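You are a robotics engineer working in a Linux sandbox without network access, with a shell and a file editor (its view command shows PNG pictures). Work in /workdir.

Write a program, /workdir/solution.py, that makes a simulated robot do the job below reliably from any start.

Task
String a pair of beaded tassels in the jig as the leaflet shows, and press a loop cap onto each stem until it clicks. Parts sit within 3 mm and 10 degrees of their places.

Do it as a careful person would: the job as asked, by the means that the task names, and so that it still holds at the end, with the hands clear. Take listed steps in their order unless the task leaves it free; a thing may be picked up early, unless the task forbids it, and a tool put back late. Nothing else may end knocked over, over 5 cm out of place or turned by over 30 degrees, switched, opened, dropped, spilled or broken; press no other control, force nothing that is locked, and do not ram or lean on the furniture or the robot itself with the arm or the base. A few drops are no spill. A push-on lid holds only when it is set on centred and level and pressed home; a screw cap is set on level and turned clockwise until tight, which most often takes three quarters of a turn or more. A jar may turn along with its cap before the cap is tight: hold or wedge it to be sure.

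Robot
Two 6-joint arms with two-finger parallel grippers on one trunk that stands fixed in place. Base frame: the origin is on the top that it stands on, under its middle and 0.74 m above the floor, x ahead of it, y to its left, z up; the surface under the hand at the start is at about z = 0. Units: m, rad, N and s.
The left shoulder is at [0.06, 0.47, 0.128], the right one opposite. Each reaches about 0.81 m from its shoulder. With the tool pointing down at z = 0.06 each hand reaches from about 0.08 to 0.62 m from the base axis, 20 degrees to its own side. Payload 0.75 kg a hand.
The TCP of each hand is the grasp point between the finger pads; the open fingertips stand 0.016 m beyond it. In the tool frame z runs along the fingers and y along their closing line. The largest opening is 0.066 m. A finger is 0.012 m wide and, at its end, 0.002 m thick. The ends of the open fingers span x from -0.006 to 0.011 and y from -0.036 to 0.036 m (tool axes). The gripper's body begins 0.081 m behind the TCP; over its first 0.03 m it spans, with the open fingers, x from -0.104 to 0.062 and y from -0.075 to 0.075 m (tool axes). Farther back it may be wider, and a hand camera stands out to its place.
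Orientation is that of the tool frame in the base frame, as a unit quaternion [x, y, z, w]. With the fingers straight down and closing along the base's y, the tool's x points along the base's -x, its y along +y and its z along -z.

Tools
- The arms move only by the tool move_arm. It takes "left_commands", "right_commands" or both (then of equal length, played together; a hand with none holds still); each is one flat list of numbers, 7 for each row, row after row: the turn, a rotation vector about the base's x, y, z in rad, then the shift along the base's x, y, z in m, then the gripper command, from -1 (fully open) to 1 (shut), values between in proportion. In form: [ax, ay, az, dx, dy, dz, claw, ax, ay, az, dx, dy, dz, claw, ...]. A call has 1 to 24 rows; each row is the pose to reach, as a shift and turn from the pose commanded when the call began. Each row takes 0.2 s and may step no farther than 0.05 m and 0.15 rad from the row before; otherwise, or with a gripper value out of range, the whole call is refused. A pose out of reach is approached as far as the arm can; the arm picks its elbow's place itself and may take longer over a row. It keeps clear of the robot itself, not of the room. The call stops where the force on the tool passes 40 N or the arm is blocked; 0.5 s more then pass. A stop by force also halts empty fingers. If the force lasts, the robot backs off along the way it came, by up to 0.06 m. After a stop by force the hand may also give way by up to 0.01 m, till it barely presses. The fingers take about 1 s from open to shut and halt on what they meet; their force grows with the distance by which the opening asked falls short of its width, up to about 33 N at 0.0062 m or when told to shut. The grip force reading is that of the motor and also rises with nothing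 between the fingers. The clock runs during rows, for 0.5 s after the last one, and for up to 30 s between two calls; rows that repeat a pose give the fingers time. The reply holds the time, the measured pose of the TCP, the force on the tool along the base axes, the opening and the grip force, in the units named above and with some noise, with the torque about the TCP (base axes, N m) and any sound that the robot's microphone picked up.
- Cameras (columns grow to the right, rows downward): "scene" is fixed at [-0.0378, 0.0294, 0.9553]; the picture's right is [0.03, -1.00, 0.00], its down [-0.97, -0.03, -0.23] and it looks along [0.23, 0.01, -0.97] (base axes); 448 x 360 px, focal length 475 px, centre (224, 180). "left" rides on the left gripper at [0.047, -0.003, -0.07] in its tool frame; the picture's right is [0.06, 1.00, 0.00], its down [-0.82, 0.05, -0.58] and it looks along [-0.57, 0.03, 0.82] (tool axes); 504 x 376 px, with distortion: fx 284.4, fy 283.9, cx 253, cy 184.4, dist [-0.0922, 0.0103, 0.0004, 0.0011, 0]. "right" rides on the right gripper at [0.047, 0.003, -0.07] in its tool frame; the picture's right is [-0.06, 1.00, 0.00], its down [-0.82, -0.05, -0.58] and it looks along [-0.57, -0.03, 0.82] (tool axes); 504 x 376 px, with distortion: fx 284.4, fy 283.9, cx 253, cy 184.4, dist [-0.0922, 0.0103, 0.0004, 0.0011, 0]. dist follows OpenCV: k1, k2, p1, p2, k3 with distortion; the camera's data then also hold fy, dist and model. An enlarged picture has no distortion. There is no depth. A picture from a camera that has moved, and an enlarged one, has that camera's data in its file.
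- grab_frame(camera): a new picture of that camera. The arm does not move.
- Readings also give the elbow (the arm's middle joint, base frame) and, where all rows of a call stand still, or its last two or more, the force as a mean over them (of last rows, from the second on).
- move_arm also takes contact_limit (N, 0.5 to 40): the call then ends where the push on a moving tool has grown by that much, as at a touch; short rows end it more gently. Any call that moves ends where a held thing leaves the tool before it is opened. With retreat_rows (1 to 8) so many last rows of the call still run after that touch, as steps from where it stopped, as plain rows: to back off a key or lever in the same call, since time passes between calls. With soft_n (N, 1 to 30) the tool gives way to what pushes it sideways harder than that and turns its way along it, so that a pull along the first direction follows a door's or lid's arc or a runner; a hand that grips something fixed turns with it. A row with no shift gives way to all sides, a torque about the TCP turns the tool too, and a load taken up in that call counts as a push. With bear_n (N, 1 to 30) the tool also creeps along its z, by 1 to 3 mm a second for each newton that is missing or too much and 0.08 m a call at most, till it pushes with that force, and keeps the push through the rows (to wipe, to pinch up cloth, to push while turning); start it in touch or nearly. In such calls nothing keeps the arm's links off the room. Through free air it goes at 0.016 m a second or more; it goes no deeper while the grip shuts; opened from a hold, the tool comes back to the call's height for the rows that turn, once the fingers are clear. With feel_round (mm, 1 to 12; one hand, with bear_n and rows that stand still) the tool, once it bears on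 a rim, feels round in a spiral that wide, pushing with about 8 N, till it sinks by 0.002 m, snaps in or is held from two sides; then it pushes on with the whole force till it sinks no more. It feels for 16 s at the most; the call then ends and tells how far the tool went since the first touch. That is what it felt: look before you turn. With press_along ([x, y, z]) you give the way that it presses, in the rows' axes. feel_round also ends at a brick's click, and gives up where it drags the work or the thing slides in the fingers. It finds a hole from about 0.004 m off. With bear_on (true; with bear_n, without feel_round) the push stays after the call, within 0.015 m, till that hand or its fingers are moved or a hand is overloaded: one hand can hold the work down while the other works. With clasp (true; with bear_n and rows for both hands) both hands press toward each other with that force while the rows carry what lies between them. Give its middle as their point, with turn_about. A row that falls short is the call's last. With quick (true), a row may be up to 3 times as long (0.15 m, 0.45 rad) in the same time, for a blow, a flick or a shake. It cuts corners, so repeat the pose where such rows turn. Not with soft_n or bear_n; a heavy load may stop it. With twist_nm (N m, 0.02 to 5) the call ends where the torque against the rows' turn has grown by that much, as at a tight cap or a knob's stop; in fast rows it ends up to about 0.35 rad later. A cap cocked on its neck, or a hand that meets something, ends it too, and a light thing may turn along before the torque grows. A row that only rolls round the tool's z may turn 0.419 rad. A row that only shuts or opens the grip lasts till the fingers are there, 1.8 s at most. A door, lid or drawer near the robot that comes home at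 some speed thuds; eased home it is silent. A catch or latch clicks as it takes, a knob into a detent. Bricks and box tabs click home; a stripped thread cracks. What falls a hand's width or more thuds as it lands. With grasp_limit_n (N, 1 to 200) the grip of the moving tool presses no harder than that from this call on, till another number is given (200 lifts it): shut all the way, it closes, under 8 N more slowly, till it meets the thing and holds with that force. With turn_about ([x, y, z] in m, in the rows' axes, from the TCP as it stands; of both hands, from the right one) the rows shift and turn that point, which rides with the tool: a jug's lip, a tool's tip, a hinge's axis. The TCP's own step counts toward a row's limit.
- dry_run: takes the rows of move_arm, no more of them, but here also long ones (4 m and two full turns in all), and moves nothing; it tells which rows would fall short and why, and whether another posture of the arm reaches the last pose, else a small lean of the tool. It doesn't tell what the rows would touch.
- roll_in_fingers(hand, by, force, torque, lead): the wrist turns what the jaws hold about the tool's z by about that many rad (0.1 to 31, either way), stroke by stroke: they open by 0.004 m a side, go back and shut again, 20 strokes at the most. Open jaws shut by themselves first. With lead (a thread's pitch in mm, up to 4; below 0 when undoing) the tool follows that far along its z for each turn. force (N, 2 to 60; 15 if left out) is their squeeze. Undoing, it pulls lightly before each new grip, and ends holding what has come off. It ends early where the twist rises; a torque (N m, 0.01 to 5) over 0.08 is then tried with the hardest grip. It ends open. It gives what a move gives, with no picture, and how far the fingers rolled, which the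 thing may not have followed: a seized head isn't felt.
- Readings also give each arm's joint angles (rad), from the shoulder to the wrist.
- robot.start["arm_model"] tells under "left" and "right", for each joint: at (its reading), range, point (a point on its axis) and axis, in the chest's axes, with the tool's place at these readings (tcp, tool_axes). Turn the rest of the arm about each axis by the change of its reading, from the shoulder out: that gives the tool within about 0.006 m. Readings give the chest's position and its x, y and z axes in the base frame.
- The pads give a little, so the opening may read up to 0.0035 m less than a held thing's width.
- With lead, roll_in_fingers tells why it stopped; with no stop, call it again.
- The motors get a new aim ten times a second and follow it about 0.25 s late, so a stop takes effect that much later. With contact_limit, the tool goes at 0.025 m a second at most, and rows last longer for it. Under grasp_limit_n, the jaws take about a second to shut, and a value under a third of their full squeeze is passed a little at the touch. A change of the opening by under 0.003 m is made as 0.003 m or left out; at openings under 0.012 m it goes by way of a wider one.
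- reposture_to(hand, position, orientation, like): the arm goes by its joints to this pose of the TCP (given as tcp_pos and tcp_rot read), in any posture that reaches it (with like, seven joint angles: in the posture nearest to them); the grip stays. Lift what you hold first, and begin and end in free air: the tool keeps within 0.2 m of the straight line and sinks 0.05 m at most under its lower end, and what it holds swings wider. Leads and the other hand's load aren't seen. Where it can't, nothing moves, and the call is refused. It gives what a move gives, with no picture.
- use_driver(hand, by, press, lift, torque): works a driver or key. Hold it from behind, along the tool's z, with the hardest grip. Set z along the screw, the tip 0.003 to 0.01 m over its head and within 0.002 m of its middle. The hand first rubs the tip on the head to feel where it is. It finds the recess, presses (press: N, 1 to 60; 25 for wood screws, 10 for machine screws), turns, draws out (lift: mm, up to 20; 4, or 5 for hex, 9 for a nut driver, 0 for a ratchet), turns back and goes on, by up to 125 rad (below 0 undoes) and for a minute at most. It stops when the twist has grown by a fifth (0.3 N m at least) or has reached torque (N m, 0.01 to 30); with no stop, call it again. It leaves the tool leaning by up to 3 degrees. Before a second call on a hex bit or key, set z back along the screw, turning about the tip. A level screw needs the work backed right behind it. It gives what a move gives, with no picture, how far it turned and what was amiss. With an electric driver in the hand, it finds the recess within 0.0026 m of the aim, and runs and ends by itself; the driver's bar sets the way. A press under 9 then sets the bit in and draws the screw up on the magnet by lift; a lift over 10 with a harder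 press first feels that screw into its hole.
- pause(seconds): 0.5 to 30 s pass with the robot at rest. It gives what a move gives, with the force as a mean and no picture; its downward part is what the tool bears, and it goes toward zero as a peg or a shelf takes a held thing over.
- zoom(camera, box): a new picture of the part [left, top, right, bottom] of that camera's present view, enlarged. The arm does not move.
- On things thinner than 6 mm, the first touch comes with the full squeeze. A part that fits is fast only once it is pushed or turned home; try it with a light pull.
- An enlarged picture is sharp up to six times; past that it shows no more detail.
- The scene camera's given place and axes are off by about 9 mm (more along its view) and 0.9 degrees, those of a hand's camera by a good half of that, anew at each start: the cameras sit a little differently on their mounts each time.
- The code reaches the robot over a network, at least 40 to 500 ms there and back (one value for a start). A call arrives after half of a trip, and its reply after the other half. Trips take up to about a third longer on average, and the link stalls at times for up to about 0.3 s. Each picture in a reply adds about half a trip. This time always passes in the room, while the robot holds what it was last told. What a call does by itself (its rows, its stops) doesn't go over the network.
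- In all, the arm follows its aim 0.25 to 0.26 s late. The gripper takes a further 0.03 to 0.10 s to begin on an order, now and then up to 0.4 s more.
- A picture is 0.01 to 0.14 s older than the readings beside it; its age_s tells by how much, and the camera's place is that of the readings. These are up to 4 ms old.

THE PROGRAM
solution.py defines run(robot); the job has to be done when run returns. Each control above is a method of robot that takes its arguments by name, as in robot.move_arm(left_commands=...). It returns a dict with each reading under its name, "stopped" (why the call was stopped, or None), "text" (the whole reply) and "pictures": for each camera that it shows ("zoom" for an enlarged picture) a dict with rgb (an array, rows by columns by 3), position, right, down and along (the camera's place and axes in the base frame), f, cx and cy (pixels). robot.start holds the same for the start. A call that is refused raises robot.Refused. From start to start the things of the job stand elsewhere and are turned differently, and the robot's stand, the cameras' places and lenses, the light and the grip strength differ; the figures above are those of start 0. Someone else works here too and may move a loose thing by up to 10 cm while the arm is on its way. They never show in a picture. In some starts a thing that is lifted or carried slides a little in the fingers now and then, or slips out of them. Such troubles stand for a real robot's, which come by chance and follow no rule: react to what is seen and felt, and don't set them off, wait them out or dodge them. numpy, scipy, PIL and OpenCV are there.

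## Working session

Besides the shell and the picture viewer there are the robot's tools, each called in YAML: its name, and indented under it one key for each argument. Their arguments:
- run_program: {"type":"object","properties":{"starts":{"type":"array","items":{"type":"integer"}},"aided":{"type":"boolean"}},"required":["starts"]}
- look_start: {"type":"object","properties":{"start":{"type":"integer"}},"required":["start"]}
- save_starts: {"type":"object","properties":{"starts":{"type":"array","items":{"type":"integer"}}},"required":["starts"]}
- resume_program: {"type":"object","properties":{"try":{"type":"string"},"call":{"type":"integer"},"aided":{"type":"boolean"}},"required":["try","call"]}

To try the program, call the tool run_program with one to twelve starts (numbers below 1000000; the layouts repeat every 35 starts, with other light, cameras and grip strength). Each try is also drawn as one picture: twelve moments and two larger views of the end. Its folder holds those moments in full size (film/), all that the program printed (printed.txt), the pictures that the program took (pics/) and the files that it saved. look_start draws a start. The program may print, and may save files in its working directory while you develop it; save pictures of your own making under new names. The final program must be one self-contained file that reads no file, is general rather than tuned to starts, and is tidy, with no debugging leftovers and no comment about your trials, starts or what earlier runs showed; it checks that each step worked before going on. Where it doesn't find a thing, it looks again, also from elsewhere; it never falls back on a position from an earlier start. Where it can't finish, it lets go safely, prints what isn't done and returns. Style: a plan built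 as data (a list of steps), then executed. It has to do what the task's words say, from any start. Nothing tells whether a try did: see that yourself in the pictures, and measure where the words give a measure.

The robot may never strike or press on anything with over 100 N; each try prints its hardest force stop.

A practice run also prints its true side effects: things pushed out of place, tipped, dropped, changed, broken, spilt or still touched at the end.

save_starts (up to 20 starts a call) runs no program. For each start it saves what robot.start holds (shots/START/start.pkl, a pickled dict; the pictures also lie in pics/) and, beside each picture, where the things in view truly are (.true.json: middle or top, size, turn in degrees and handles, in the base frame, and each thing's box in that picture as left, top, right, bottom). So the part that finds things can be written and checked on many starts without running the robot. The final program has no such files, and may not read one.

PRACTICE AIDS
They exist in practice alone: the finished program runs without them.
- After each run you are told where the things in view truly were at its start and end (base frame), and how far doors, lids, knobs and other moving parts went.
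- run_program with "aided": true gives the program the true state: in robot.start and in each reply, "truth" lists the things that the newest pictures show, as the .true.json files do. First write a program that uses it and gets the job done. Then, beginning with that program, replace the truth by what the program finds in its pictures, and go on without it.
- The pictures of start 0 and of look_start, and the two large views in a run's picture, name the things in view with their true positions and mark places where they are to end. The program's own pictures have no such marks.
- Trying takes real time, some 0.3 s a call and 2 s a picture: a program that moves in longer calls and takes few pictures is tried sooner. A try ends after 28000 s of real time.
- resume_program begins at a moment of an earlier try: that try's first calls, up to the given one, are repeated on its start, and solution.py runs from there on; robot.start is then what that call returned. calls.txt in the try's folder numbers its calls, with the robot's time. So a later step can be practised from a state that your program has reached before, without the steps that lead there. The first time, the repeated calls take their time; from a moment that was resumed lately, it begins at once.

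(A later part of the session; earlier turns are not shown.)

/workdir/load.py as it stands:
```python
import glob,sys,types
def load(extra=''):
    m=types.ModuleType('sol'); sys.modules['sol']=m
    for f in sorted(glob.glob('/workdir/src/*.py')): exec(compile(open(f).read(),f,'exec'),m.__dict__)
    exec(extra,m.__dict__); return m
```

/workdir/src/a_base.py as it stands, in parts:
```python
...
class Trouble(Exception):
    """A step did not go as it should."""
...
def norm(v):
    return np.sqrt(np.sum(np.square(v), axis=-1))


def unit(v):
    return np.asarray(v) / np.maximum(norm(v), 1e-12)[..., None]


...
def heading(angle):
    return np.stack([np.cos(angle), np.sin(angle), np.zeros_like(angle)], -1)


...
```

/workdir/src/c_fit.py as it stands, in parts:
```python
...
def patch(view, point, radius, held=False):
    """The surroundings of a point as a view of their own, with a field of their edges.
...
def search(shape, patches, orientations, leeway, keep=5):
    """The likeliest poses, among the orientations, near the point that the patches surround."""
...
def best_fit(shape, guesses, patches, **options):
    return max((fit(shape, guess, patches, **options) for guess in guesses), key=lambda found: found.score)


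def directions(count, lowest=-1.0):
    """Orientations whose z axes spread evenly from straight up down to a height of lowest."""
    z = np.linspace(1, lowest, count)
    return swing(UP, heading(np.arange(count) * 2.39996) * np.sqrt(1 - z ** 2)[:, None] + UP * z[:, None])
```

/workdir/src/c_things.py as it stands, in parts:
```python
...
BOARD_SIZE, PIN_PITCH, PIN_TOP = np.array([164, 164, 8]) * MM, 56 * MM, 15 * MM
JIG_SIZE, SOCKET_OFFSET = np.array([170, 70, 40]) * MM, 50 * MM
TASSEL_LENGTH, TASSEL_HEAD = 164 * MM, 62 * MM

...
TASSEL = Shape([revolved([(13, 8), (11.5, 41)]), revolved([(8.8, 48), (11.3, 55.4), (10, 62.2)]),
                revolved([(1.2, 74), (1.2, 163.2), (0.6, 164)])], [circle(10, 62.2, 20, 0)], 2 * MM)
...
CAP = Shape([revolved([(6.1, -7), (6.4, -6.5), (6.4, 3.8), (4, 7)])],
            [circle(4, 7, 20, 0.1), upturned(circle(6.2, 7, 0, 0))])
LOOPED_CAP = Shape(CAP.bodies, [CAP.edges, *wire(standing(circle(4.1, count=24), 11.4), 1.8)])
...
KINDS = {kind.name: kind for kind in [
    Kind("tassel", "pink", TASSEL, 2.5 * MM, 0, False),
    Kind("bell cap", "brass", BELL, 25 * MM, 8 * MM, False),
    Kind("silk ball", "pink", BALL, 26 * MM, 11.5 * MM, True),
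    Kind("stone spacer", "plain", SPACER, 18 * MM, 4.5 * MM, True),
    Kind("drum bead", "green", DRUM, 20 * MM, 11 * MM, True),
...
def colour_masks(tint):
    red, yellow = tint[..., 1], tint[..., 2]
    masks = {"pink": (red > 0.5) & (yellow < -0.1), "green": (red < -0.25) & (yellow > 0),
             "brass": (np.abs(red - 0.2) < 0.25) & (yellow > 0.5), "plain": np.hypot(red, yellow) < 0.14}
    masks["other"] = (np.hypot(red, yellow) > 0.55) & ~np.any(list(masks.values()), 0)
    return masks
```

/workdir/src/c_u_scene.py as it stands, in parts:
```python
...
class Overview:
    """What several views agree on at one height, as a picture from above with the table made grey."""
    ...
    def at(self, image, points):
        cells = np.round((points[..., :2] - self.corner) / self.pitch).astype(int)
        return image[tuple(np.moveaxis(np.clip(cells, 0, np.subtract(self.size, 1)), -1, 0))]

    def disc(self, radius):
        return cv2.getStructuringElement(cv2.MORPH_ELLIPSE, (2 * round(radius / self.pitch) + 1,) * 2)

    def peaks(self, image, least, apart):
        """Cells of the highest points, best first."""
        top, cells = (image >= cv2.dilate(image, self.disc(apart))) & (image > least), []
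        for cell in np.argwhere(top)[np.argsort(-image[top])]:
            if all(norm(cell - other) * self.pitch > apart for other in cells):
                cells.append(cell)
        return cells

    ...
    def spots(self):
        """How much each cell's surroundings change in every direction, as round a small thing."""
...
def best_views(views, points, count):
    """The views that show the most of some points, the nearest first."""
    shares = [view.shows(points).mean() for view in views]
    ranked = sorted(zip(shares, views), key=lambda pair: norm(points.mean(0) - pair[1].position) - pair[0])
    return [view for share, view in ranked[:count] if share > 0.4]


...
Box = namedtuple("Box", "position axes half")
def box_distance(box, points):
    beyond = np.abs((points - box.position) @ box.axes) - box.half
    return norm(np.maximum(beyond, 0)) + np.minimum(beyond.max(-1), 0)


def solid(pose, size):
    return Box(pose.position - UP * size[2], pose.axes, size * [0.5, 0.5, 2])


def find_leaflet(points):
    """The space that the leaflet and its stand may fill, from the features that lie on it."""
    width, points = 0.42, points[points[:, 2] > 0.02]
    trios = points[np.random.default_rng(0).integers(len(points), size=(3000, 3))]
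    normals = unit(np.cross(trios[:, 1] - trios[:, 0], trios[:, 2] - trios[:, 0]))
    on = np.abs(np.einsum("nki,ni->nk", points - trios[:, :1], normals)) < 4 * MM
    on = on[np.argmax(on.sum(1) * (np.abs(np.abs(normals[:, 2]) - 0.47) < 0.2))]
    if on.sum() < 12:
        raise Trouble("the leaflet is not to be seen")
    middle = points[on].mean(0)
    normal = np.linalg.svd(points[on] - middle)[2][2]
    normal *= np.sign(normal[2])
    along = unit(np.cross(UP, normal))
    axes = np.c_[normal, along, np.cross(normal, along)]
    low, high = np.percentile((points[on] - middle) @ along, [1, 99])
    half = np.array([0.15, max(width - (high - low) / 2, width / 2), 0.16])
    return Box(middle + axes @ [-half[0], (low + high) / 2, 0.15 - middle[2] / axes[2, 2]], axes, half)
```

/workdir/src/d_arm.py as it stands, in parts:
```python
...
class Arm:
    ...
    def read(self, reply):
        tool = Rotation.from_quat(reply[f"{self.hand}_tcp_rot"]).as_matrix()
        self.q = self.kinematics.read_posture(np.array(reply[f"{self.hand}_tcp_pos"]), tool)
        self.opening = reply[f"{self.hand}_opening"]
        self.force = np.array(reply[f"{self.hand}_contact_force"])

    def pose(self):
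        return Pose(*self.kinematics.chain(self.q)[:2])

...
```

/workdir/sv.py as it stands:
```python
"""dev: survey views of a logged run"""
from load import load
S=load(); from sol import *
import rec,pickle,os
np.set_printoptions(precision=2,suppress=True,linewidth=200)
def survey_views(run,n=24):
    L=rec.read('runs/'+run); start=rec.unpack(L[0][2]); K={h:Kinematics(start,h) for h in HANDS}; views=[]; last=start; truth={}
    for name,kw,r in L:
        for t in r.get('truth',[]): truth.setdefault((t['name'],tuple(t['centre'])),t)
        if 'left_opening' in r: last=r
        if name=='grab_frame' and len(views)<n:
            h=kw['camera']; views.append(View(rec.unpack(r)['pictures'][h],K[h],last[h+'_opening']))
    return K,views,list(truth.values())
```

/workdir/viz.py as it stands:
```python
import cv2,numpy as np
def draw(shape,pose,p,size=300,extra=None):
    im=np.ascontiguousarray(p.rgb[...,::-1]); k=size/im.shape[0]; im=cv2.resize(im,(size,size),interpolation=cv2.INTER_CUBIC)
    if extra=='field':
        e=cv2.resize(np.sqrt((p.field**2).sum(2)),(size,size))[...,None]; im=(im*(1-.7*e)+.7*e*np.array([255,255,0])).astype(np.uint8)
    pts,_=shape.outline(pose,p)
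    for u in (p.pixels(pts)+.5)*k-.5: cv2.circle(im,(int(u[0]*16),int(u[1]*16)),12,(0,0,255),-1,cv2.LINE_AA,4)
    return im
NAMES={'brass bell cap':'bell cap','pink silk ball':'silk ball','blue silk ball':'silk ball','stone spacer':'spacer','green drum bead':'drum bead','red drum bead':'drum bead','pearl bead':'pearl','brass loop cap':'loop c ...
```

View /workdir/tmp/m.png

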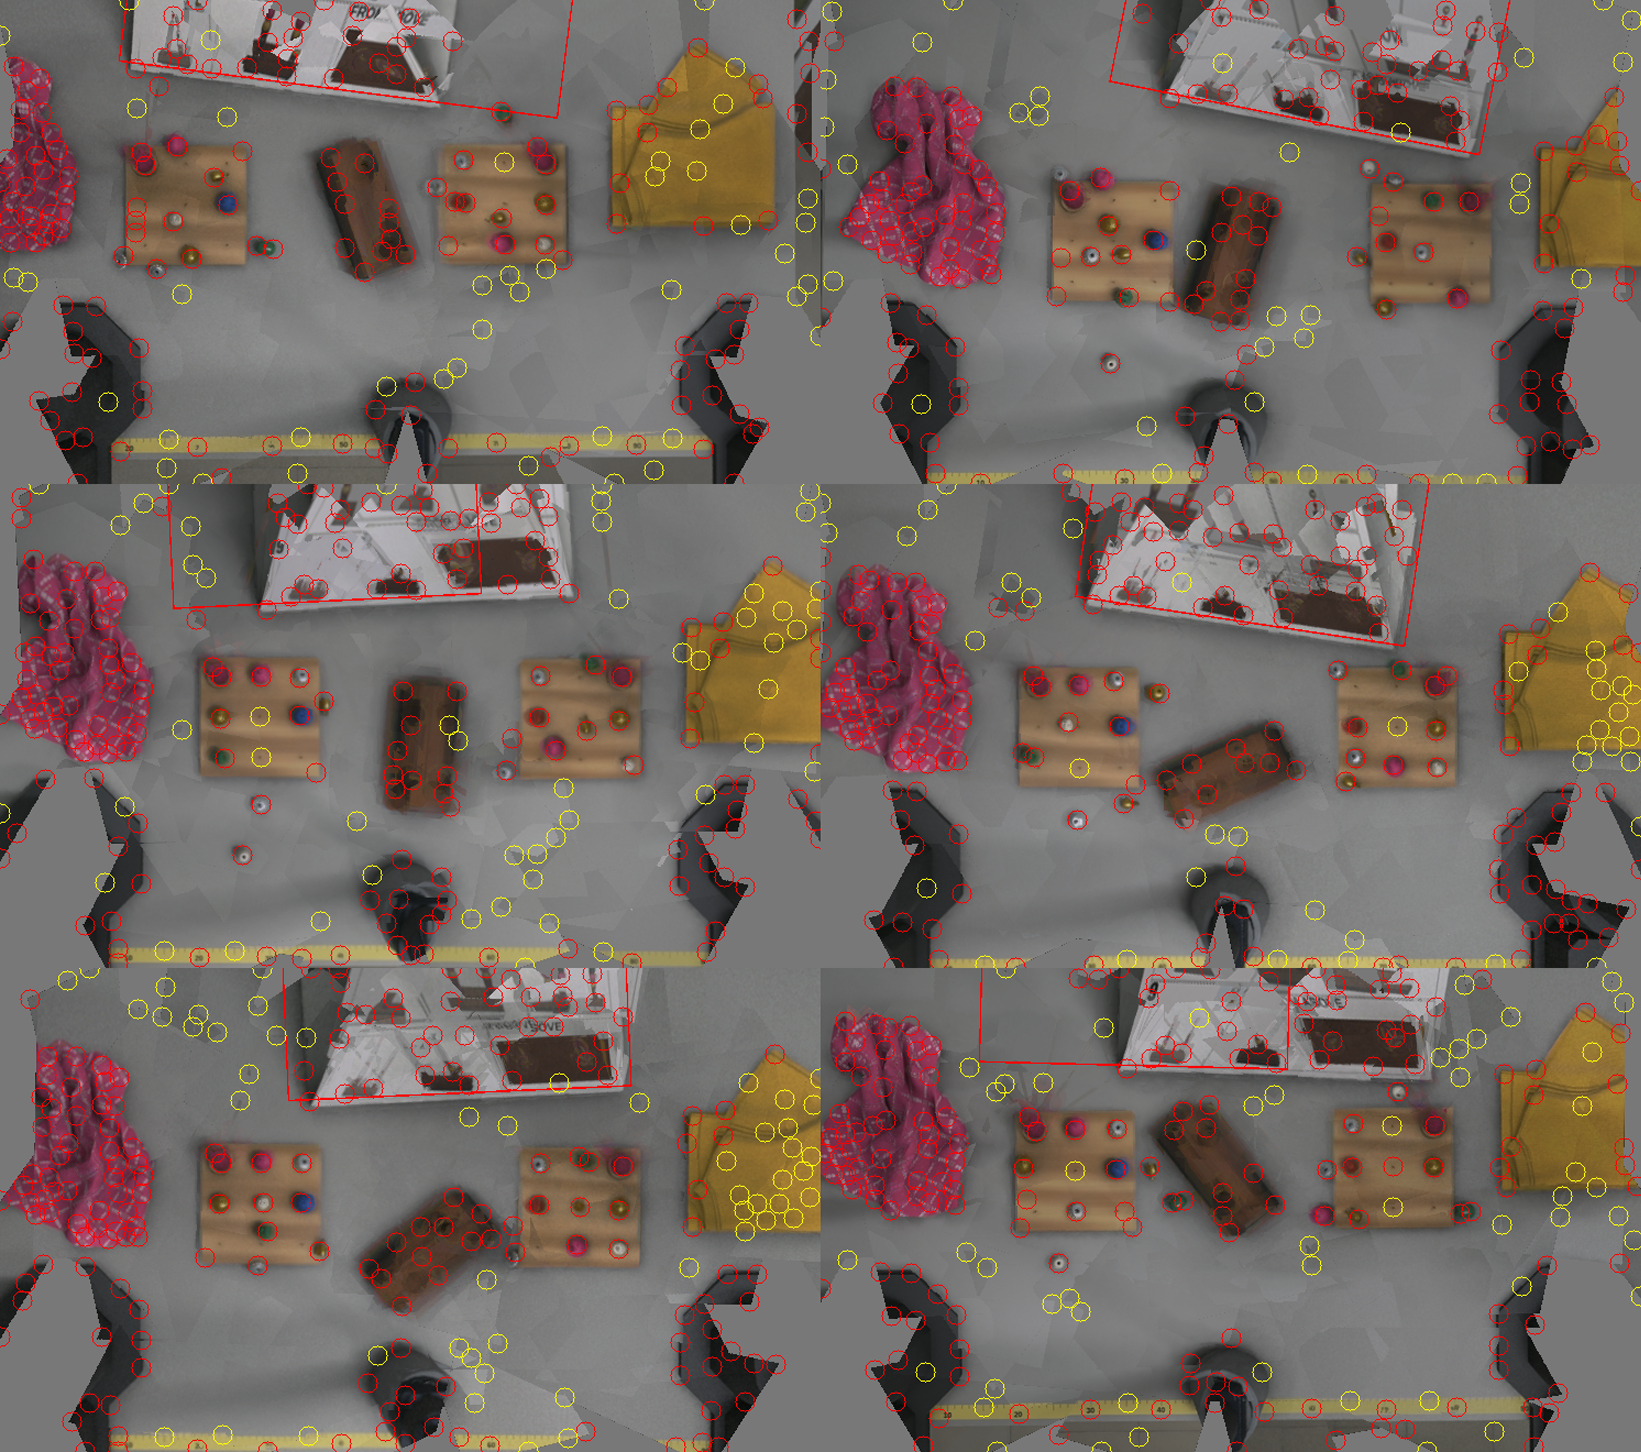

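```bash
cd /workdir; python3 - <<'E'
s=open('src/c_u_scene.py').read()
i=s.index('def find_leaflet')
s=s[:i]+'''def find_leaflet(features, overview):
    """The space of the leaflet and its stand: its plane from its features, its ends from its white foot."""
    points = features[features[:, 2] > 0.035]
    if len(points) < 12:
        raise Trouble("the leaflet is not to be seen")
    trios = points[np.random.default_rng(0).integers(len(points), size=(3000, 3))]
    normals = unit(np.cross(trios[:, 1] - trios[:, 0], trios[:, 2] - trios[:, 0]))
    on = np.abs(np.einsum("nki,ni->nk", points - trios[:, :1], normals)) < 4 * MM
    points = points[on[np.argmax(on.sum(1) * (np.abs(np.abs(normals[:, 2]) - 0.5) < 0.2))]]
    normal = np.linalg.svd(points - points.mean(0))[2][2]
    normal *= np.sign(normal[2])
    along = unit(np.cross(UP, normal))
    axes = np.c_[normal, along, np.cross(normal, along)]
    foot = points.mean(0) - axes[:, 2] * points[:, 2].mean() / axes[2, 2]
    foot = foot + np.arange(-0.5, 0.5, 2 * MM)[:, None] * along
    light = overview.at(overview.tint[..., 0], foot[:, None] + np.arange(-16, 22, 2)[:, None] * MM * normal)
    white = np.clip(light[:, :10].max(1) - np.median(light[:, 12:], 1), 0, 0.3)
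    middle = foot[ndimage.uniform_filter1d(white, round(LEAFLET_SIZE[1] / (2 * MM))).argmax()]
    return Box(middle + axes @ (LEAFLET_SIZE * [-0.5, 0, 0.5]), axes, LEAFLET_SIZE / 2 + 8 * MM * Y)


def find_clutter(overview, blocks):
    """Distance from each cell to large things that are neither table nor one of the blocks."""
    odd = (norm(overview.tint[..., 1:]) > 0.3) | (overview.tint[..., 0] < -0.6)
    for box in blocks:
        odd &= box_distance(box, overview.ground * [1, 1, 0]) > 12 * MM
    odd = cv2.morphologyEx(odd.astype(np.uint8), cv2.MORPH_CLOSE, overview.disc(3 * MM))
    odd = cv2.morphologyEx(odd, cv2.MORPH_OPEN, overview.disc(19 * MM))
    return cv2.distanceTransform(1 - odd, cv2.DIST_L2, 5) * overview.pitch


class Part:
    """A loose part and what is known of its pose."""

    def __init__(self, kind, pose):
        self.kind, self.pose, self.misses = kind, pose, 0

    def columns(self):
        """Upright cylinders (x, y, radius, top) that hold it."""
        shape = LOOPED_CAP if self.kind.shape is CAP else self.kind.shape
        points, (x, y, z) = shape.points @ self.pose.axes.T, self.pose.position
        if shape is TASSEL:
            return [(x, y, 14 * MM, z + TASSEL_HEAD), (x, y, 4 * MM, z + TASSEL_LENGTH)]
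        return [(x, y, norm(points[:, :2]).max(), z + points[:, 2].max())]


def fit_kind(kind, views, point, leeway, count):
    """A kind's best pose near a point, among so many directions of its axis."""
    patches = [patch(view, point, kind.shape.extent + max(leeway) + 4 * MM) for view in views]
    guesses = search(kind.shape, patches, directions(count, 0 if kind.two_ended else -1), leeway, 3 + count // 60)
    return best_fit(kind.shape, guesses, patches)


def fit_tassel(views, foot, leeway=6 * MM):
    """An upright tassel whose foot is near a point."""
    patches = [patch(view, foot + UP * TASSEL_LENGTH / 2, 0.11) for view in views]
    widths = (4, 3, 2, 1.5, 1, 0.7, 0.5, 0.4)
    return fit(TASSEL, Pose(foot, np.eye(3)), patches, widths, ([leeway, leeway, MM], 2 * DEG))


def identify(colour, views, point):
    """The part of a colour that the views show near a point, if any."""
    near = best_views(views, point + 12 * MM * heading(np.arange(6)), 4)
    fits = [(fit_kind(kind, near, point, [7 * MM, 7 * MM, 9 * MM], 40), kind)
            for kind in KINDS.values() if near and kind.colour == colour and kind.shape is not TASSEL]
    return fits
'''
open('src/c_u_scene.py','w').write(s)
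s=open('src/c_things.py').read()
s=s.replace("TASSEL_LENGTH, TASSEL_HEAD =","LEAFLET_SIZE = np.array([0.3, 0.42, 0.31])\nTASSEL_LENGTH, TASSEL_HEAD =")
open('src/c_things.py','w').write(s)
E
cat > t_det.py <<'E'
from sv import *
from viz import NAMES
import time,sys
RUNS=['009_start1','009_start15','008_start22','008_start3','010_start5','010_start7','010_start11','010_start12']
for run in RUNS[int(sys.argv[1])::2]:
    K,views,T,P,jig,bs,lf=pickle.load(open(f'tmp/{run}.pkl','rb')); t0=time.time()
    o=Overview(views,.014,1.5*MM); lf=find_leaflet(P,o); blocks=[solid(jig,JIG_SIZE),lf]
    cl=find_clutter(o,blocks+[solid(b,BOARD_SIZE) for b in bs])
    free=(cl>6*MM)&np.all([box_distance(b,o.ground)>3*MM for b in blocks],0)&(o.ground[...,0]>-.02)
    off=jig.position-[t for t in T if 'jig' in t['name']][0]['centre']; off[2]=0
    sp=o.spots(); M=colour_masks(o.tint); used=set()
    for col,m in M.items():
        like=cv2.GaussianBlur(np.float32(m),(0,0),3)
        if col=='plain': like=np.minimum(like,.7)*sp*25
        for c in o.peaks(like*free,.2,.014):
            p=o.points(c); d=[norm((p-off-t['centre'])[:2]) for t in T]; k=np.argmin(d); t=T[k]; ok=d[k]<.012
            F=identify(col,views,p); f,kind=max(F,key=lambda x:x[0].score) if F else (None,None)
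            if ok: used.add(k)
            if f is None: continue
            e=(f.position-off-t['centre'])*1e3
            good=ok and kind.name.split()[-1] in t['name'] and norm(e)<3.5 or (ok and 'loop' in t['name'] and kind.name=='loop cap' and norm(e)<7) or (ok and col=='other')
            if not good or f.score<.3: print(run[4:],col,round(like[tuple(c)],2),t['name'] if ok else p[:2],[round(float(x[0].score),2) for x in F],e.round(0) if ok else '',o.at(cv2.blur(o.tint,(5,5)),f.position))
    print('missed',[T[k]['name'] for k in range(len(T)) if k not in used and T[k]['name'] in NAMES],round(time.time()-t0))
E
python3 t_det.py 0 > tmp/a.txt & python3 t_det.py 1 > tmp/b.txt; wait; cat tmp/a.txt tmp/b.txt | grep -v tassel | cut -c1-120 | head -90
```

```text
start1 pink 0.62 [0.46 0.52] [0.31]  [-0.32  0.76 -0.37]
start1 pink 0.25 [0.21 0.42] [0.16]  [-0.15  0.77 -0.35]
start1 green 0.83 green drum bead [0.26] [2. 2. 1.] [-0.68 -0.6   0.26]
start1 brass 0.92 brass bell cap [0.46, 0.28] [ 2.  2. -6.] [-0.55  0.2   0.77]
start1 brass 0.92 brass bell cap [0.54, 0.33] [-3. -1. -9.] [-0.18  0.17  0.61]
start1 brass 0.68 brass loop cap [0.15, 0.59] [  1.  -1. -10.] [-0.77  0.28  0.83]
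start1 brass 0.42 [ 0.38 -0.33] [0.31, 0.39]  [-0.16  0.26  0.84]
start1 brass 0.41 [ 0.23 -0.33] [0.22, 0.43]  [-0.32  0.23  0.77]
start1 brass 0.32 [ 0.39 -0.54] [0.25, 0.4]  [-0.22  0.05  0.1 ]
start1 brass 0.2 [ 0.47 -0.44] [0.23, 0.22]  [-0.14  0.19  0.44]
start1 plain 1.83 [ 0.09 -0.42] [0.26, 0.26]  [-0.  0.  0.]
start1 plain 0.83 [0.28 0.16] [0.26, 0.26]  [-0.57 -0.12  0.17]
start1 plain 0.79 [0.17 0.45] [0.27, 0.25]  [-0.2   0.01 -0.01]
start1 plain 0.74 green drum bead [0.29, 0.48] [-0.  0.  3.] [-0.66 -0.61  0.25]
start1 plain 0.72 [ 0.22 -0.27] [0.23, 0.17]  [-0.4   0.06  0.07]
start1 plain 0.72 [ 0.17 -0.45] [0.18, 0.17]  [-0.53 -0.02 -0.  ]
start1 plain 0.68 [ 0.4  -0.53] [0.32, 0.29]  [-0.32  0.15  0.43]
start1 plain 0.68 [0.21 0.16] [0.26, 0.25]  [-0.14  0.16  0.58]
start1 plain 0.67 [ 0.39 -0.33] [0.26, 0.34]  [-0.23  0.24  0.74]
start1 plain 0.66 [ 0.02 -0.02] [0.28, 0.18]  [-0.48 -0.03 -0.02]
start1 plain 0.64 [0.21 0.41] [0.26, 0.37]  [-0.12  0.68 -0.31]
start1 plain 0.63 [0.38 0.2 ] [0.26, 0.17]  [ 0.08  0.01 -0.  ]
start1 plain 0.62 [ 0.23 -0.32] [0.21, 0.18]  [-0.53  0.09  0.29]
start1 plain 0.61 [ 0.34 -0.12] [0.33, 0.33]  [-0.67 -0.22  0.12]
start1 plain 0.59 [ 0.25 -0.27] [0.16, 0.2]  [-0.37  0.01  0.01]
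start1 plain 0.57 [ 0.39 -0.22] [0.31, 0.25]  [ 0.19  0.   -0.01]
start1 plain 0.56 [ 0.34 -0.1 ] [0.38, 0.34]  [-0.47 -0.39  0.24]
start1 plain 0.56 [ 0.37 -0.1 ] [0.29, 0.35]  [-0.65 -0.52  0.28]
start1 plain 0.55 [0.21 0.53] [0.3, 0.27]  [-0.07  0.21 -0.1 ]
start1 plain 0.55 [0.26 0.11] [0.23, 0.18]  [-1.29 -0.06  0.07]
start1 plain 0.54 [0.11 0.43] [0.4, 0.26]  [-0.05 -0.    0.  ]
start1 plain 0.54 [ 0.39 -0.02] [0.36, 0.18]  [ 0.16 -0.   -0.01]
start1 plain 0.53 [0.34 0.25] [0.24, 0.17]  [-0.09  0.   -0.  ]
start1 plain 0.53 stone spacer [0.26, 0.27] [-1. -1.  5.] [ 0.26  0.01 -0.01]
start1 plain 0.52 [0.46 0.51] [0.15, 0.19]  [-0.25  0.28 -0.12]
start1 plain 0.52 [0.42 0.43] [0.3, 0.22]  [-0.27  0.11 -0.04]
start1 plain 0.51 [0.34 0.29] [0.23, 0.16]  [-0.23  0.03 -0.  ]
start1 plain 0.51 [0.39 0.44] [0.24, 0.22]  [-0.54  0.03 -0.  ]
start1 plain 0.51 [ 0.03 -0.37] [0.22, 0.22]  [-0.63 -0.03 -0.03]
start1 plain 0.51 [0.46 0.53] [0.37, 0.29]  [-0.15  0.54 -0.26]
start1 plain 0.48 [0.09 0.56] [0.36, 0.25]  [-1.12 -0.09  0.03]
start1 plain 0.48 [ 0.11 -0.37] [0.19, 0.23]  [-0.41 -0.03 -0.04]
start1 plain 0.47 [0.26 0.4 ] [0.28, 0.18]  [-0.2   0.1  -0.05]
start1 plain 0.47 [ 0.47 -0.44] [0.26, 0.21]  [-0.15  0.21  0.5 ]
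start1 plain 0.46 [0.22 0.56] [0.31, 0.22]  [-0.02  0.   -0.01]
start1 plain 0.46 [0.11 0.37] [0.26, 0.25]  [-0.75 -0.04 -0.01]
start1 plain 0.46 [0.19 0.46] [0.26, 0.17]  [-0.01  0.01 -0.01]
start1 plain 0.46 [0.34 0.19] [0.22, 0.26]  [-0.15 -0.01  0.01]
start1 plain 0.45 [ 0.22 -0.07] [0.21, 0.2]  [-0.8   0.04  0.12]
start1 plain 0.45 [0.15 0.53] [0.25, 0.27]  [-0.33 -0.02  0.  ]
start1 plain 0.45 [0.34 0.34] [0.22, 0.17]  [-0.6   0.26  0.15]
start1 plain 0.44 [0.46 0.48] [0.14, 0.17]  [-0.17  0.18 -0.08]
start1 plain 0.44 [ 0.39 -0.37] [0.23, 0.24]  [-0.16 -0.    0.01]
start1 plain 0.44 [0.31 0.08] [0.3, 0.25]  [-0.98 -0.02  0.1 ]
start1 plain 0.43 [ 0.25 -0.1 ] [0.25, 0.17]  [-0.14  0.06  0.08]
start1 plain 0.41 [ 0.23 -0.54] [0.24, 0.24]  [-0.09  0.2   0.53]
start1 plain 0.39 [ 0.42 -0.53] [0.43, 0.31]  [-0.13  0.1   0.23]
start1 plain 0.39 [0.17 0.51] [0.29, 0.38]  [-0.  0.  0.]
start1 plain 0.39 [0.36 0.43] [0.19, 0.13]  [-0.5   0.05 -0.01]
start1 plain 0.38 [0.56 0.21] [0.17, 0.12]  [-0.67 -0.05  0.03]
start1 plain 0.38 [0.03 0.01] [0.3, 0.21]  [-0.46 -0.03 -0.02]
start1 plain 0.38 [ 0.06 -0.04] [0.22, 0.15]  [-0.67 -0.02  0.01]
start1 plain 0.35 [0.38 0.04] [0.36, 0.24]  [ 0.22 -0.   -0.01]
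start1 plain 0.35 [0.03 0.02] [0.29, 0.2]  [-0.67 -0.03 -0.01]
start1 plain 0.35 [-0.02 -0.4 ] [0.25, 0.17]  [-0.12 -0.   -0.01]
start1 plain 0.34 [ 0.12 -0.56] [0.37, 0.34]  [-0.41 -0.02 -0.  ]
start1 plain 0.34 [0.34 0.42] [0.2, 0.19]  [-0.3   0.5  -0.22]
start1 plain 0.34 [0.38 0.11] [0.37, 0.19]  [ 0.12  0.01 -0.01]
start1 plain 0.33 [0.29 0.4 ] [0.3, 0.23]  [-0.29  0.03 -0.01]
start1 plain 0.33 [0.38 0.16] [0.34, 0.24]  [ 0.31  0.01 -0.01]
start1 plain 0.33 [0.02 0.37] [0.18, 0.18]  [-0.86 -0.05 -0.02]
start1 plain 0.32 [ 0.17 -0.04] [0.22, 0.17]  [-0.75  0.23  0.13]
start1 plain 0.31 [0.41 0.31] [0.03, 0.03]  [-0.2  -0.02  0.01]
start1 plain 0.3 [ 0.15 -0.4 ] [0.21, 0.18]  [-0.75 -0.04  0.01]
start1 plain 0.3 [ 0.36 -0.32] [0.22, 0.15]  [-0.31 -0.    0.01]
start1 plain 0.29 [0.38 0.28] [0.09, 0.07]  [-0.23 -0.01  0.01]
start1 plain 0.29 [ 0.34 -0.22] [0.25, 0.18]  [-0.41  0.11  0.01]
start1 plain 0.29 [ 0.39 -0.07] [0.29, 0.26]  [ 0.28  0.01 -0.01]
start1 plain 0.28 [0.18 0.34] [0.24, 0.25]  [-0.22  0.21  0.27]
start1 plain 0.28 [0.18 0.17] [0.29, 0.25]  [0.07 0.14 0.15]
start1 plain 0.28 [-0.02  0.4 ] [0.35, 0.3]  [-0.27  0.    0.  ]
start1 plain 0.26 [ 0.34 -0.26] [0.26, 0.27]  [-0.29  0.22  0.2 ]
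start1 plain 0.26 [ 0.18 -0.09] [0.23, 0.25]  [-0.25  0.19  0.27]
start1 plain 0.26 [ 0.35 -0.2 ] [0.2, 0.19]  [-0.26  0.07 -0.01]
start1 plain 0.26 [0.15 0.4 ] [0.25, 0.18]  [-0.8  -0.03 -0.01]
start1 plain 0.24 [0.51 0.21] [0.19, 0.12]  [-0.67 -0.03  0.03]
start1 plain 0.23 [0.27 0.21] [0.26, 0.21]  [-0.6  -0.41 -0.54]
start1 plain 0.23 [0.46 0.27] [0.04, 0.04]  [-0.27 -0.02  0.01]
start1 plain 0.23 [0.56 0.53] [0.22, 0.23]  [-0.  0.  0.]
start1 plain 0.22 [0.06 0.01] [0.27, 0.21]  [-0.81 -0.03  0.01]
```

```bash
cd /workdir; ls; wc -l src/*.py; cat src/a_base.py src/b_kin.py
```

```text
__pycache__
an.py
an2.py
an3.py
dev.py
exp1.py
exp2.py
exp3.py
kin.py
load.py
mk.sh
mont.py
old
opt_survey.py
pics
plot_lay.py
rec.py
runs
sfm.py
shots
solution.py
src
start0
sv.py
t_big.py
t_cal.py
t_col.py
t_det.py
t_fing.py
t_fit.py
t_grip.py
t_k.py
t_scene.py
t_shape.py
t_shots.py
t_x.py
tab.py
tmp
viz.py
   73 src/a_base.py
  161 src/b_kin.py
  130 src/c_cal.py
  163 src/c_fit.py
   77 src/c_things.py
  198 src/c_u_scene.py
   81 src/d_arm.py
  883 total
"""Strings a pair of beaded tassels in the jig and presses a loop cap onto each stem."""
import copy
import itertools
from collections import namedtuple

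import cv2
import numpy as np
from scipy import ndimage
from scipy.spatial.transform import Rotation

MM = 0.001
DEG = np.pi / 180
X, Y, UP = np.eye(3)
HANDS = ("left", "right")


class Trouble(Exception):
    """A step did not go as it should."""


# ---------------------------------------------------------------- geometry

def norm(v):
    return np.sqrt(np.sum(np.square(v), axis=-1))


def unit(v):
    return np.asarray(v) / np.maximum(norm(v), 1e-12)[..., None]


def turn(vector):
    """Rotation matrix of a rotation vector, or a stack of them."""
    vector = np.asarray(vector, float)
    return Rotation.from_rotvec(vector.reshape(-1, 3)).as_matrix().reshape(vector.shape + (3,))


def turn_of(matrix):
    """Rotation vector of a rotation matrix."""
    return Rotation.from_matrix(matrix).as_rotvec()


def about(axis, angle):
    """Rotation matrices about the base's x (0), y (1) or z (2)."""
    i, j = (axis + 1) % 3, (axis + 2) % 3
    matrix = np.zeros(np.shape(angle) + (3, 3))
    matrix[..., axis, axis] = 1
    matrix[..., i, i] = matrix[..., j, j] = np.cos(angle)
    matrix[..., j, i] = np.sin(angle)
    matrix[..., i, j] = -matrix[..., j, i]
    return matrix


def swing(start, end):
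    """The least rotation that takes one direction to another."""
    return turn(unit(np.cross(start, end) + 1e-9 * X) * angle_between(start, end)[..., None])


def angle_between(a, b):
    return np.arccos(np.clip(np.sum(unit(a) * unit(b), axis=-1), -1, 1))


def heading(angle):
    return np.stack([np.cos(angle), np.sin(angle), np.zeros_like(angle)], -1)


def tool_axes(yaw, pitch=0.0, roll=0.0):
    """Fingers down, camera on the side away from yaw; a positive pitch lifts the camera's side."""
    return about(2, yaw) @ about(1, pitch) @ about(0, roll) @ np.diag([-1.0, 1, -1])


def grid(*ranges):
    """Every combination of the values, one a row."""
    return np.stack(np.meshgrid(*ranges, indexing="ij"), -1).reshape(-1, len(ranges))


# ---------------------------------------------------------------- arm model

JOINTS = [0, 1, 3, 4, 5, 6]
# Errors of an arm's readings: joint zeros, base turn and shift, camera turn and shift.
ERROR_SPREAD = np.repeat([0.01, 0.04, 0.008, 0.005, 0.007, 0.004], 3)
Chain = namedtuple("Chain", "tcp tool elbow wrist axes")


class Kinematics:
    """One arm: where its motors say it is, and where that truly is."""

    def __init__(self, start, hand):
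        model = start["arm_model"][hand]
        points = np.array(model["point"])[JOINTS] + start["chest position"]
        tcp = np.add(model["tcp"], start["chest position"])
        tool = Rotation.from_matrix(np.array(model["tool_axes"]).T).as_matrix()
        self.limits = np.array(model["range"])[JOINTS]
        self.shoulder = points[1]
        forward, bone = unit(np.cross(model["axis"][1], UP)), points[2] - points[1]
        self.upper_arm = np.array([bone @ forward, 0, bone[2]]) @ about(1, model["at"][1])
        self.forearm, self.hand = norm(points[4] - points[2]), norm(tcp - points[4])
        position, axes = camera_pose(start["pictures"][hand])
        self.mount = (position - tcp) @ tool, tool.T @ axes
        self.errors = np.zeros(len(ERROR_SPREAD))

    def read_chain(self, q):
        """The arm as its motors tell it, for one posture or a stack of them."""
        links = [about(2, -q[..., 0])]
        for i, (axis, sense) in enumerate([(1, 1), (1, 1), (2, -1), (1, 1), (2, -1)], 1):
            links.append(links[-1] @ about(axis, sense * q[..., i]))
        elbow = self.shoulder + links[1] @ self.upper_arm
        wrist = elbow + links[2][..., 2] * self.forearm
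        axes = [-links[0][..., 2], links[1][..., 1], links[2][..., 1],
                -links[3][..., 2], links[4][..., 1], -links[5][..., 2]]
        return Chain(wrist + links[5][..., 2] * self.hand, links[5], elbow, wrist, np.stack(axes, -2))

    def read_posture(self, tcp, tool):
        """Inverse of read_chain, with the elbow up; out of reach, the arm is stretched."""
        x, y, z = np.moveaxis(tcp - tool[..., 2] * self.hand - self.shoulder, -1, 0)
        out, upper = np.hypot(x, y), norm(self.upper_arm)
        crook = np.arctan2(self.upper_arm[0], self.upper_arm[2])
        cosine = (out ** 2 + z ** 2 - upper ** 2 - self.forearm ** 2) / (2 * upper * self.forearm)
        bend = np.arccos(np.clip(cosine, -1, 1))
        rise = np.arctan2(out, z) - np.arctan2(self.forearm * np.sin(bend), upper + self.forearm * np.cos(bend))
        m = about(1, -rise - bend) @ about(2, -np.arctan2(y, x)) @ tool
        return np.stack([-np.arctan2(y, x), rise - crook, bend + crook,
                         -np.arctan2(m[..., 1, 2], m[..., 0, 2]), np.arccos(np.clip(m[..., 2, 2], -1, 1)),
                         -np.arctan2(m[..., 2, 1], -m[..., 2, 0])], -1)

    def base(self):
        lean = turn(self.errors[6:9])
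        return lean, self.shoulder + self.errors[9:12] - lean @ self.shoulder

    def chain(self, q):
        """The arm as it truly is."""
        (lean, shift), read = self.base(), self.read_chain(q + self.errors[:6])
        tcp, elbow, wrist = (point @ lean.T + shift for point in (read.tcp, read.elbow, read.wrist))
        return Chain(tcp, lean @ read.tool, elbow, wrist, read.axes @ lean.T)

    def posture(self, tcp, tool):
        """Joint readings that truly put the tool at a pose."""
        lean, shift = self.base()
        return self.read_posture((tcp - shift) @ lean, lean.T @ tool) - self.errors[:6]

    def carry(self, rotation, shift):
        """Expresses the arm in another frame."""
        lean = rotation @ self.base()[0]
        self.errors[9:12] = rotation @ (self.shoulder + self.errors[9:12]) + shift - self.shoulder
        self.errors[6:9] = turn_of(lean)

    def camera_in_tool(self):
        return self.mount[0] + self.errors[15:18], turn(self.errors[12:15]) @ self.mount[1]

    def camera_twists(self, q):
        """Turn and shift of the camera for a unit of each error."""
        chain, none, each = self.chain(q), np.zeros((3, 3)), np.eye(3)
        position = chain.tcp + chain.tool @ self.camera_in_tool()[0]
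        pivots = np.array([self.shoulder] * 2 + [chain.elbow] + [chain.wrist] * 3)
        return np.vstack([np.c_[chain.axes, np.cross(chain.axes, position - pivots)],
                          np.c_[each, np.cross(each, position - self.shoulder)], np.c_[none, each],
                          np.c_[chain.tool.T, none], np.c_[none, chain.tool.T]])


# ---------------------------------------------------------------- pictures

# Corners of a finger in the tool's axes, y counted outward from half the opening; the tip first.
FINGER = np.array([(8.7, 0, 15.3), (-1, 0, 16), (8.7, 1.7, 15.3), (-1, 1.7, 16), (-29, 6, -50), (22, 5, -40),
                   (-26, 26, -42), (19, 23, -32), (30, 6, -50), (30, 28, -50), (-29, 28, -55)]) * MM


def finger_points(corners, side, opening):
    return (corners + Y * opening / 2) * [1, side, 1]


def camera_pose(picture):
    axes = np.c_[picture["right"], picture["down"], picture["along"]]
    return np.array(picture["position"], float), Rotation.from_matrix(axes).as_matrix()


def sample(image, pixels):
    """Bilinear values at rows of pixels; zero outside."""
    return cv2.remap(image, pixels.astype(np.float32), None, cv2.INTER_LINEAR)


class View:
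    """A picture of a hand's camera, free of distortion, with the camera's true pose."""

    def __init__(self, picture, kinematics, opening):
        self.kinematics, self.opening = kinematics, opening
        self.rgb, self.f = np.ascontiguousarray(picture["rgb"]), float(picture["f"])
        self.centre = np.array([picture["cx"], picture["cy"]]) - 0.5
        if picture.get("dist") is not None:
            lens = self.lens()
            lens[1, 1] = picture.get("fy", self.f)
            maps = cv2.initUndistortRectifyMap(lens, np.array(picture["dist"], float), None, self.lens(),
                                               self.rgb.shape[1::-1], cv2.CV_32FC1)
            self.rgb = cv2.remap(self.rgb, *maps, cv2.INTER_CUBIC, borderMode=cv2.BORDER_REPLICATE)
        position, axes = camera_pose(picture)
        tool = axes @ kinematics.mount[1].T
        self.q = kinematics.read_posture(position - tool @ kinematics.mount[0], tool)
        self.place()

    def place(self):
        self.tcp, self.tool = self.kinematics.chain(self.q)[:2]
        position, axes = self.kinematics.camera_in_tool()
        self.position, self.axes = self.tcp + self.tool @ position, self.tool @ axes

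    def lens(self):
        return np.array([[self.f, 0, self.centre[0]], [0, self.f, self.centre[1]], [0, 0, 1]])

    def depth(self, points):
        return (points - self.position) @ self.axes[:, 2]

    def pixels(self, points):
        local = (points - self.position) @ self.axes
        return self.centre + self.f * local[..., :2] / np.maximum(local[..., 2:], MM)

    def rays(self, pixels):
        flat = (np.asarray(pixels, float) - self.centre) / self.f
        return unit(np.concatenate([flat, np.ones_like(flat[..., :1])], -1) @ self.axes.T)

    def shift_rates(self, points):
        """Pixels that each point moves for a unit of shift along x, y and z."""
        local = (points - self.position) @ self.axes
        rates = self.axes.T[:2] - local[:, :2, None] / local[:, 2:, None] * self.axes[:, 2]
        return rates * self.f / local[:, 2:, None]

    def free(self, margin):
        """1 where no finger hides the picture."""
        mask = np.ones(self.rgb.shape[:2], np.uint8)
        for side in (-1, 1):
            corners = self.pixels(self.tcp + finger_points(FINGER, side, self.opening) @ self.tool.T)
            hull = cv2.convexHull(np.round(corners).astype(np.int32))
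            cv2.fillConvexPoly(mask, hull, 0)
            cv2.polylines(mask, [hull], True, 0, 1 + int(2 * margin * self.f / 0.09))
        return mask

    def shows(self, points, margin=2 * MM):
        return sample(self.free(margin), self.pixels(np.reshape(points, (1, -1, 3))))[0] > 0
```

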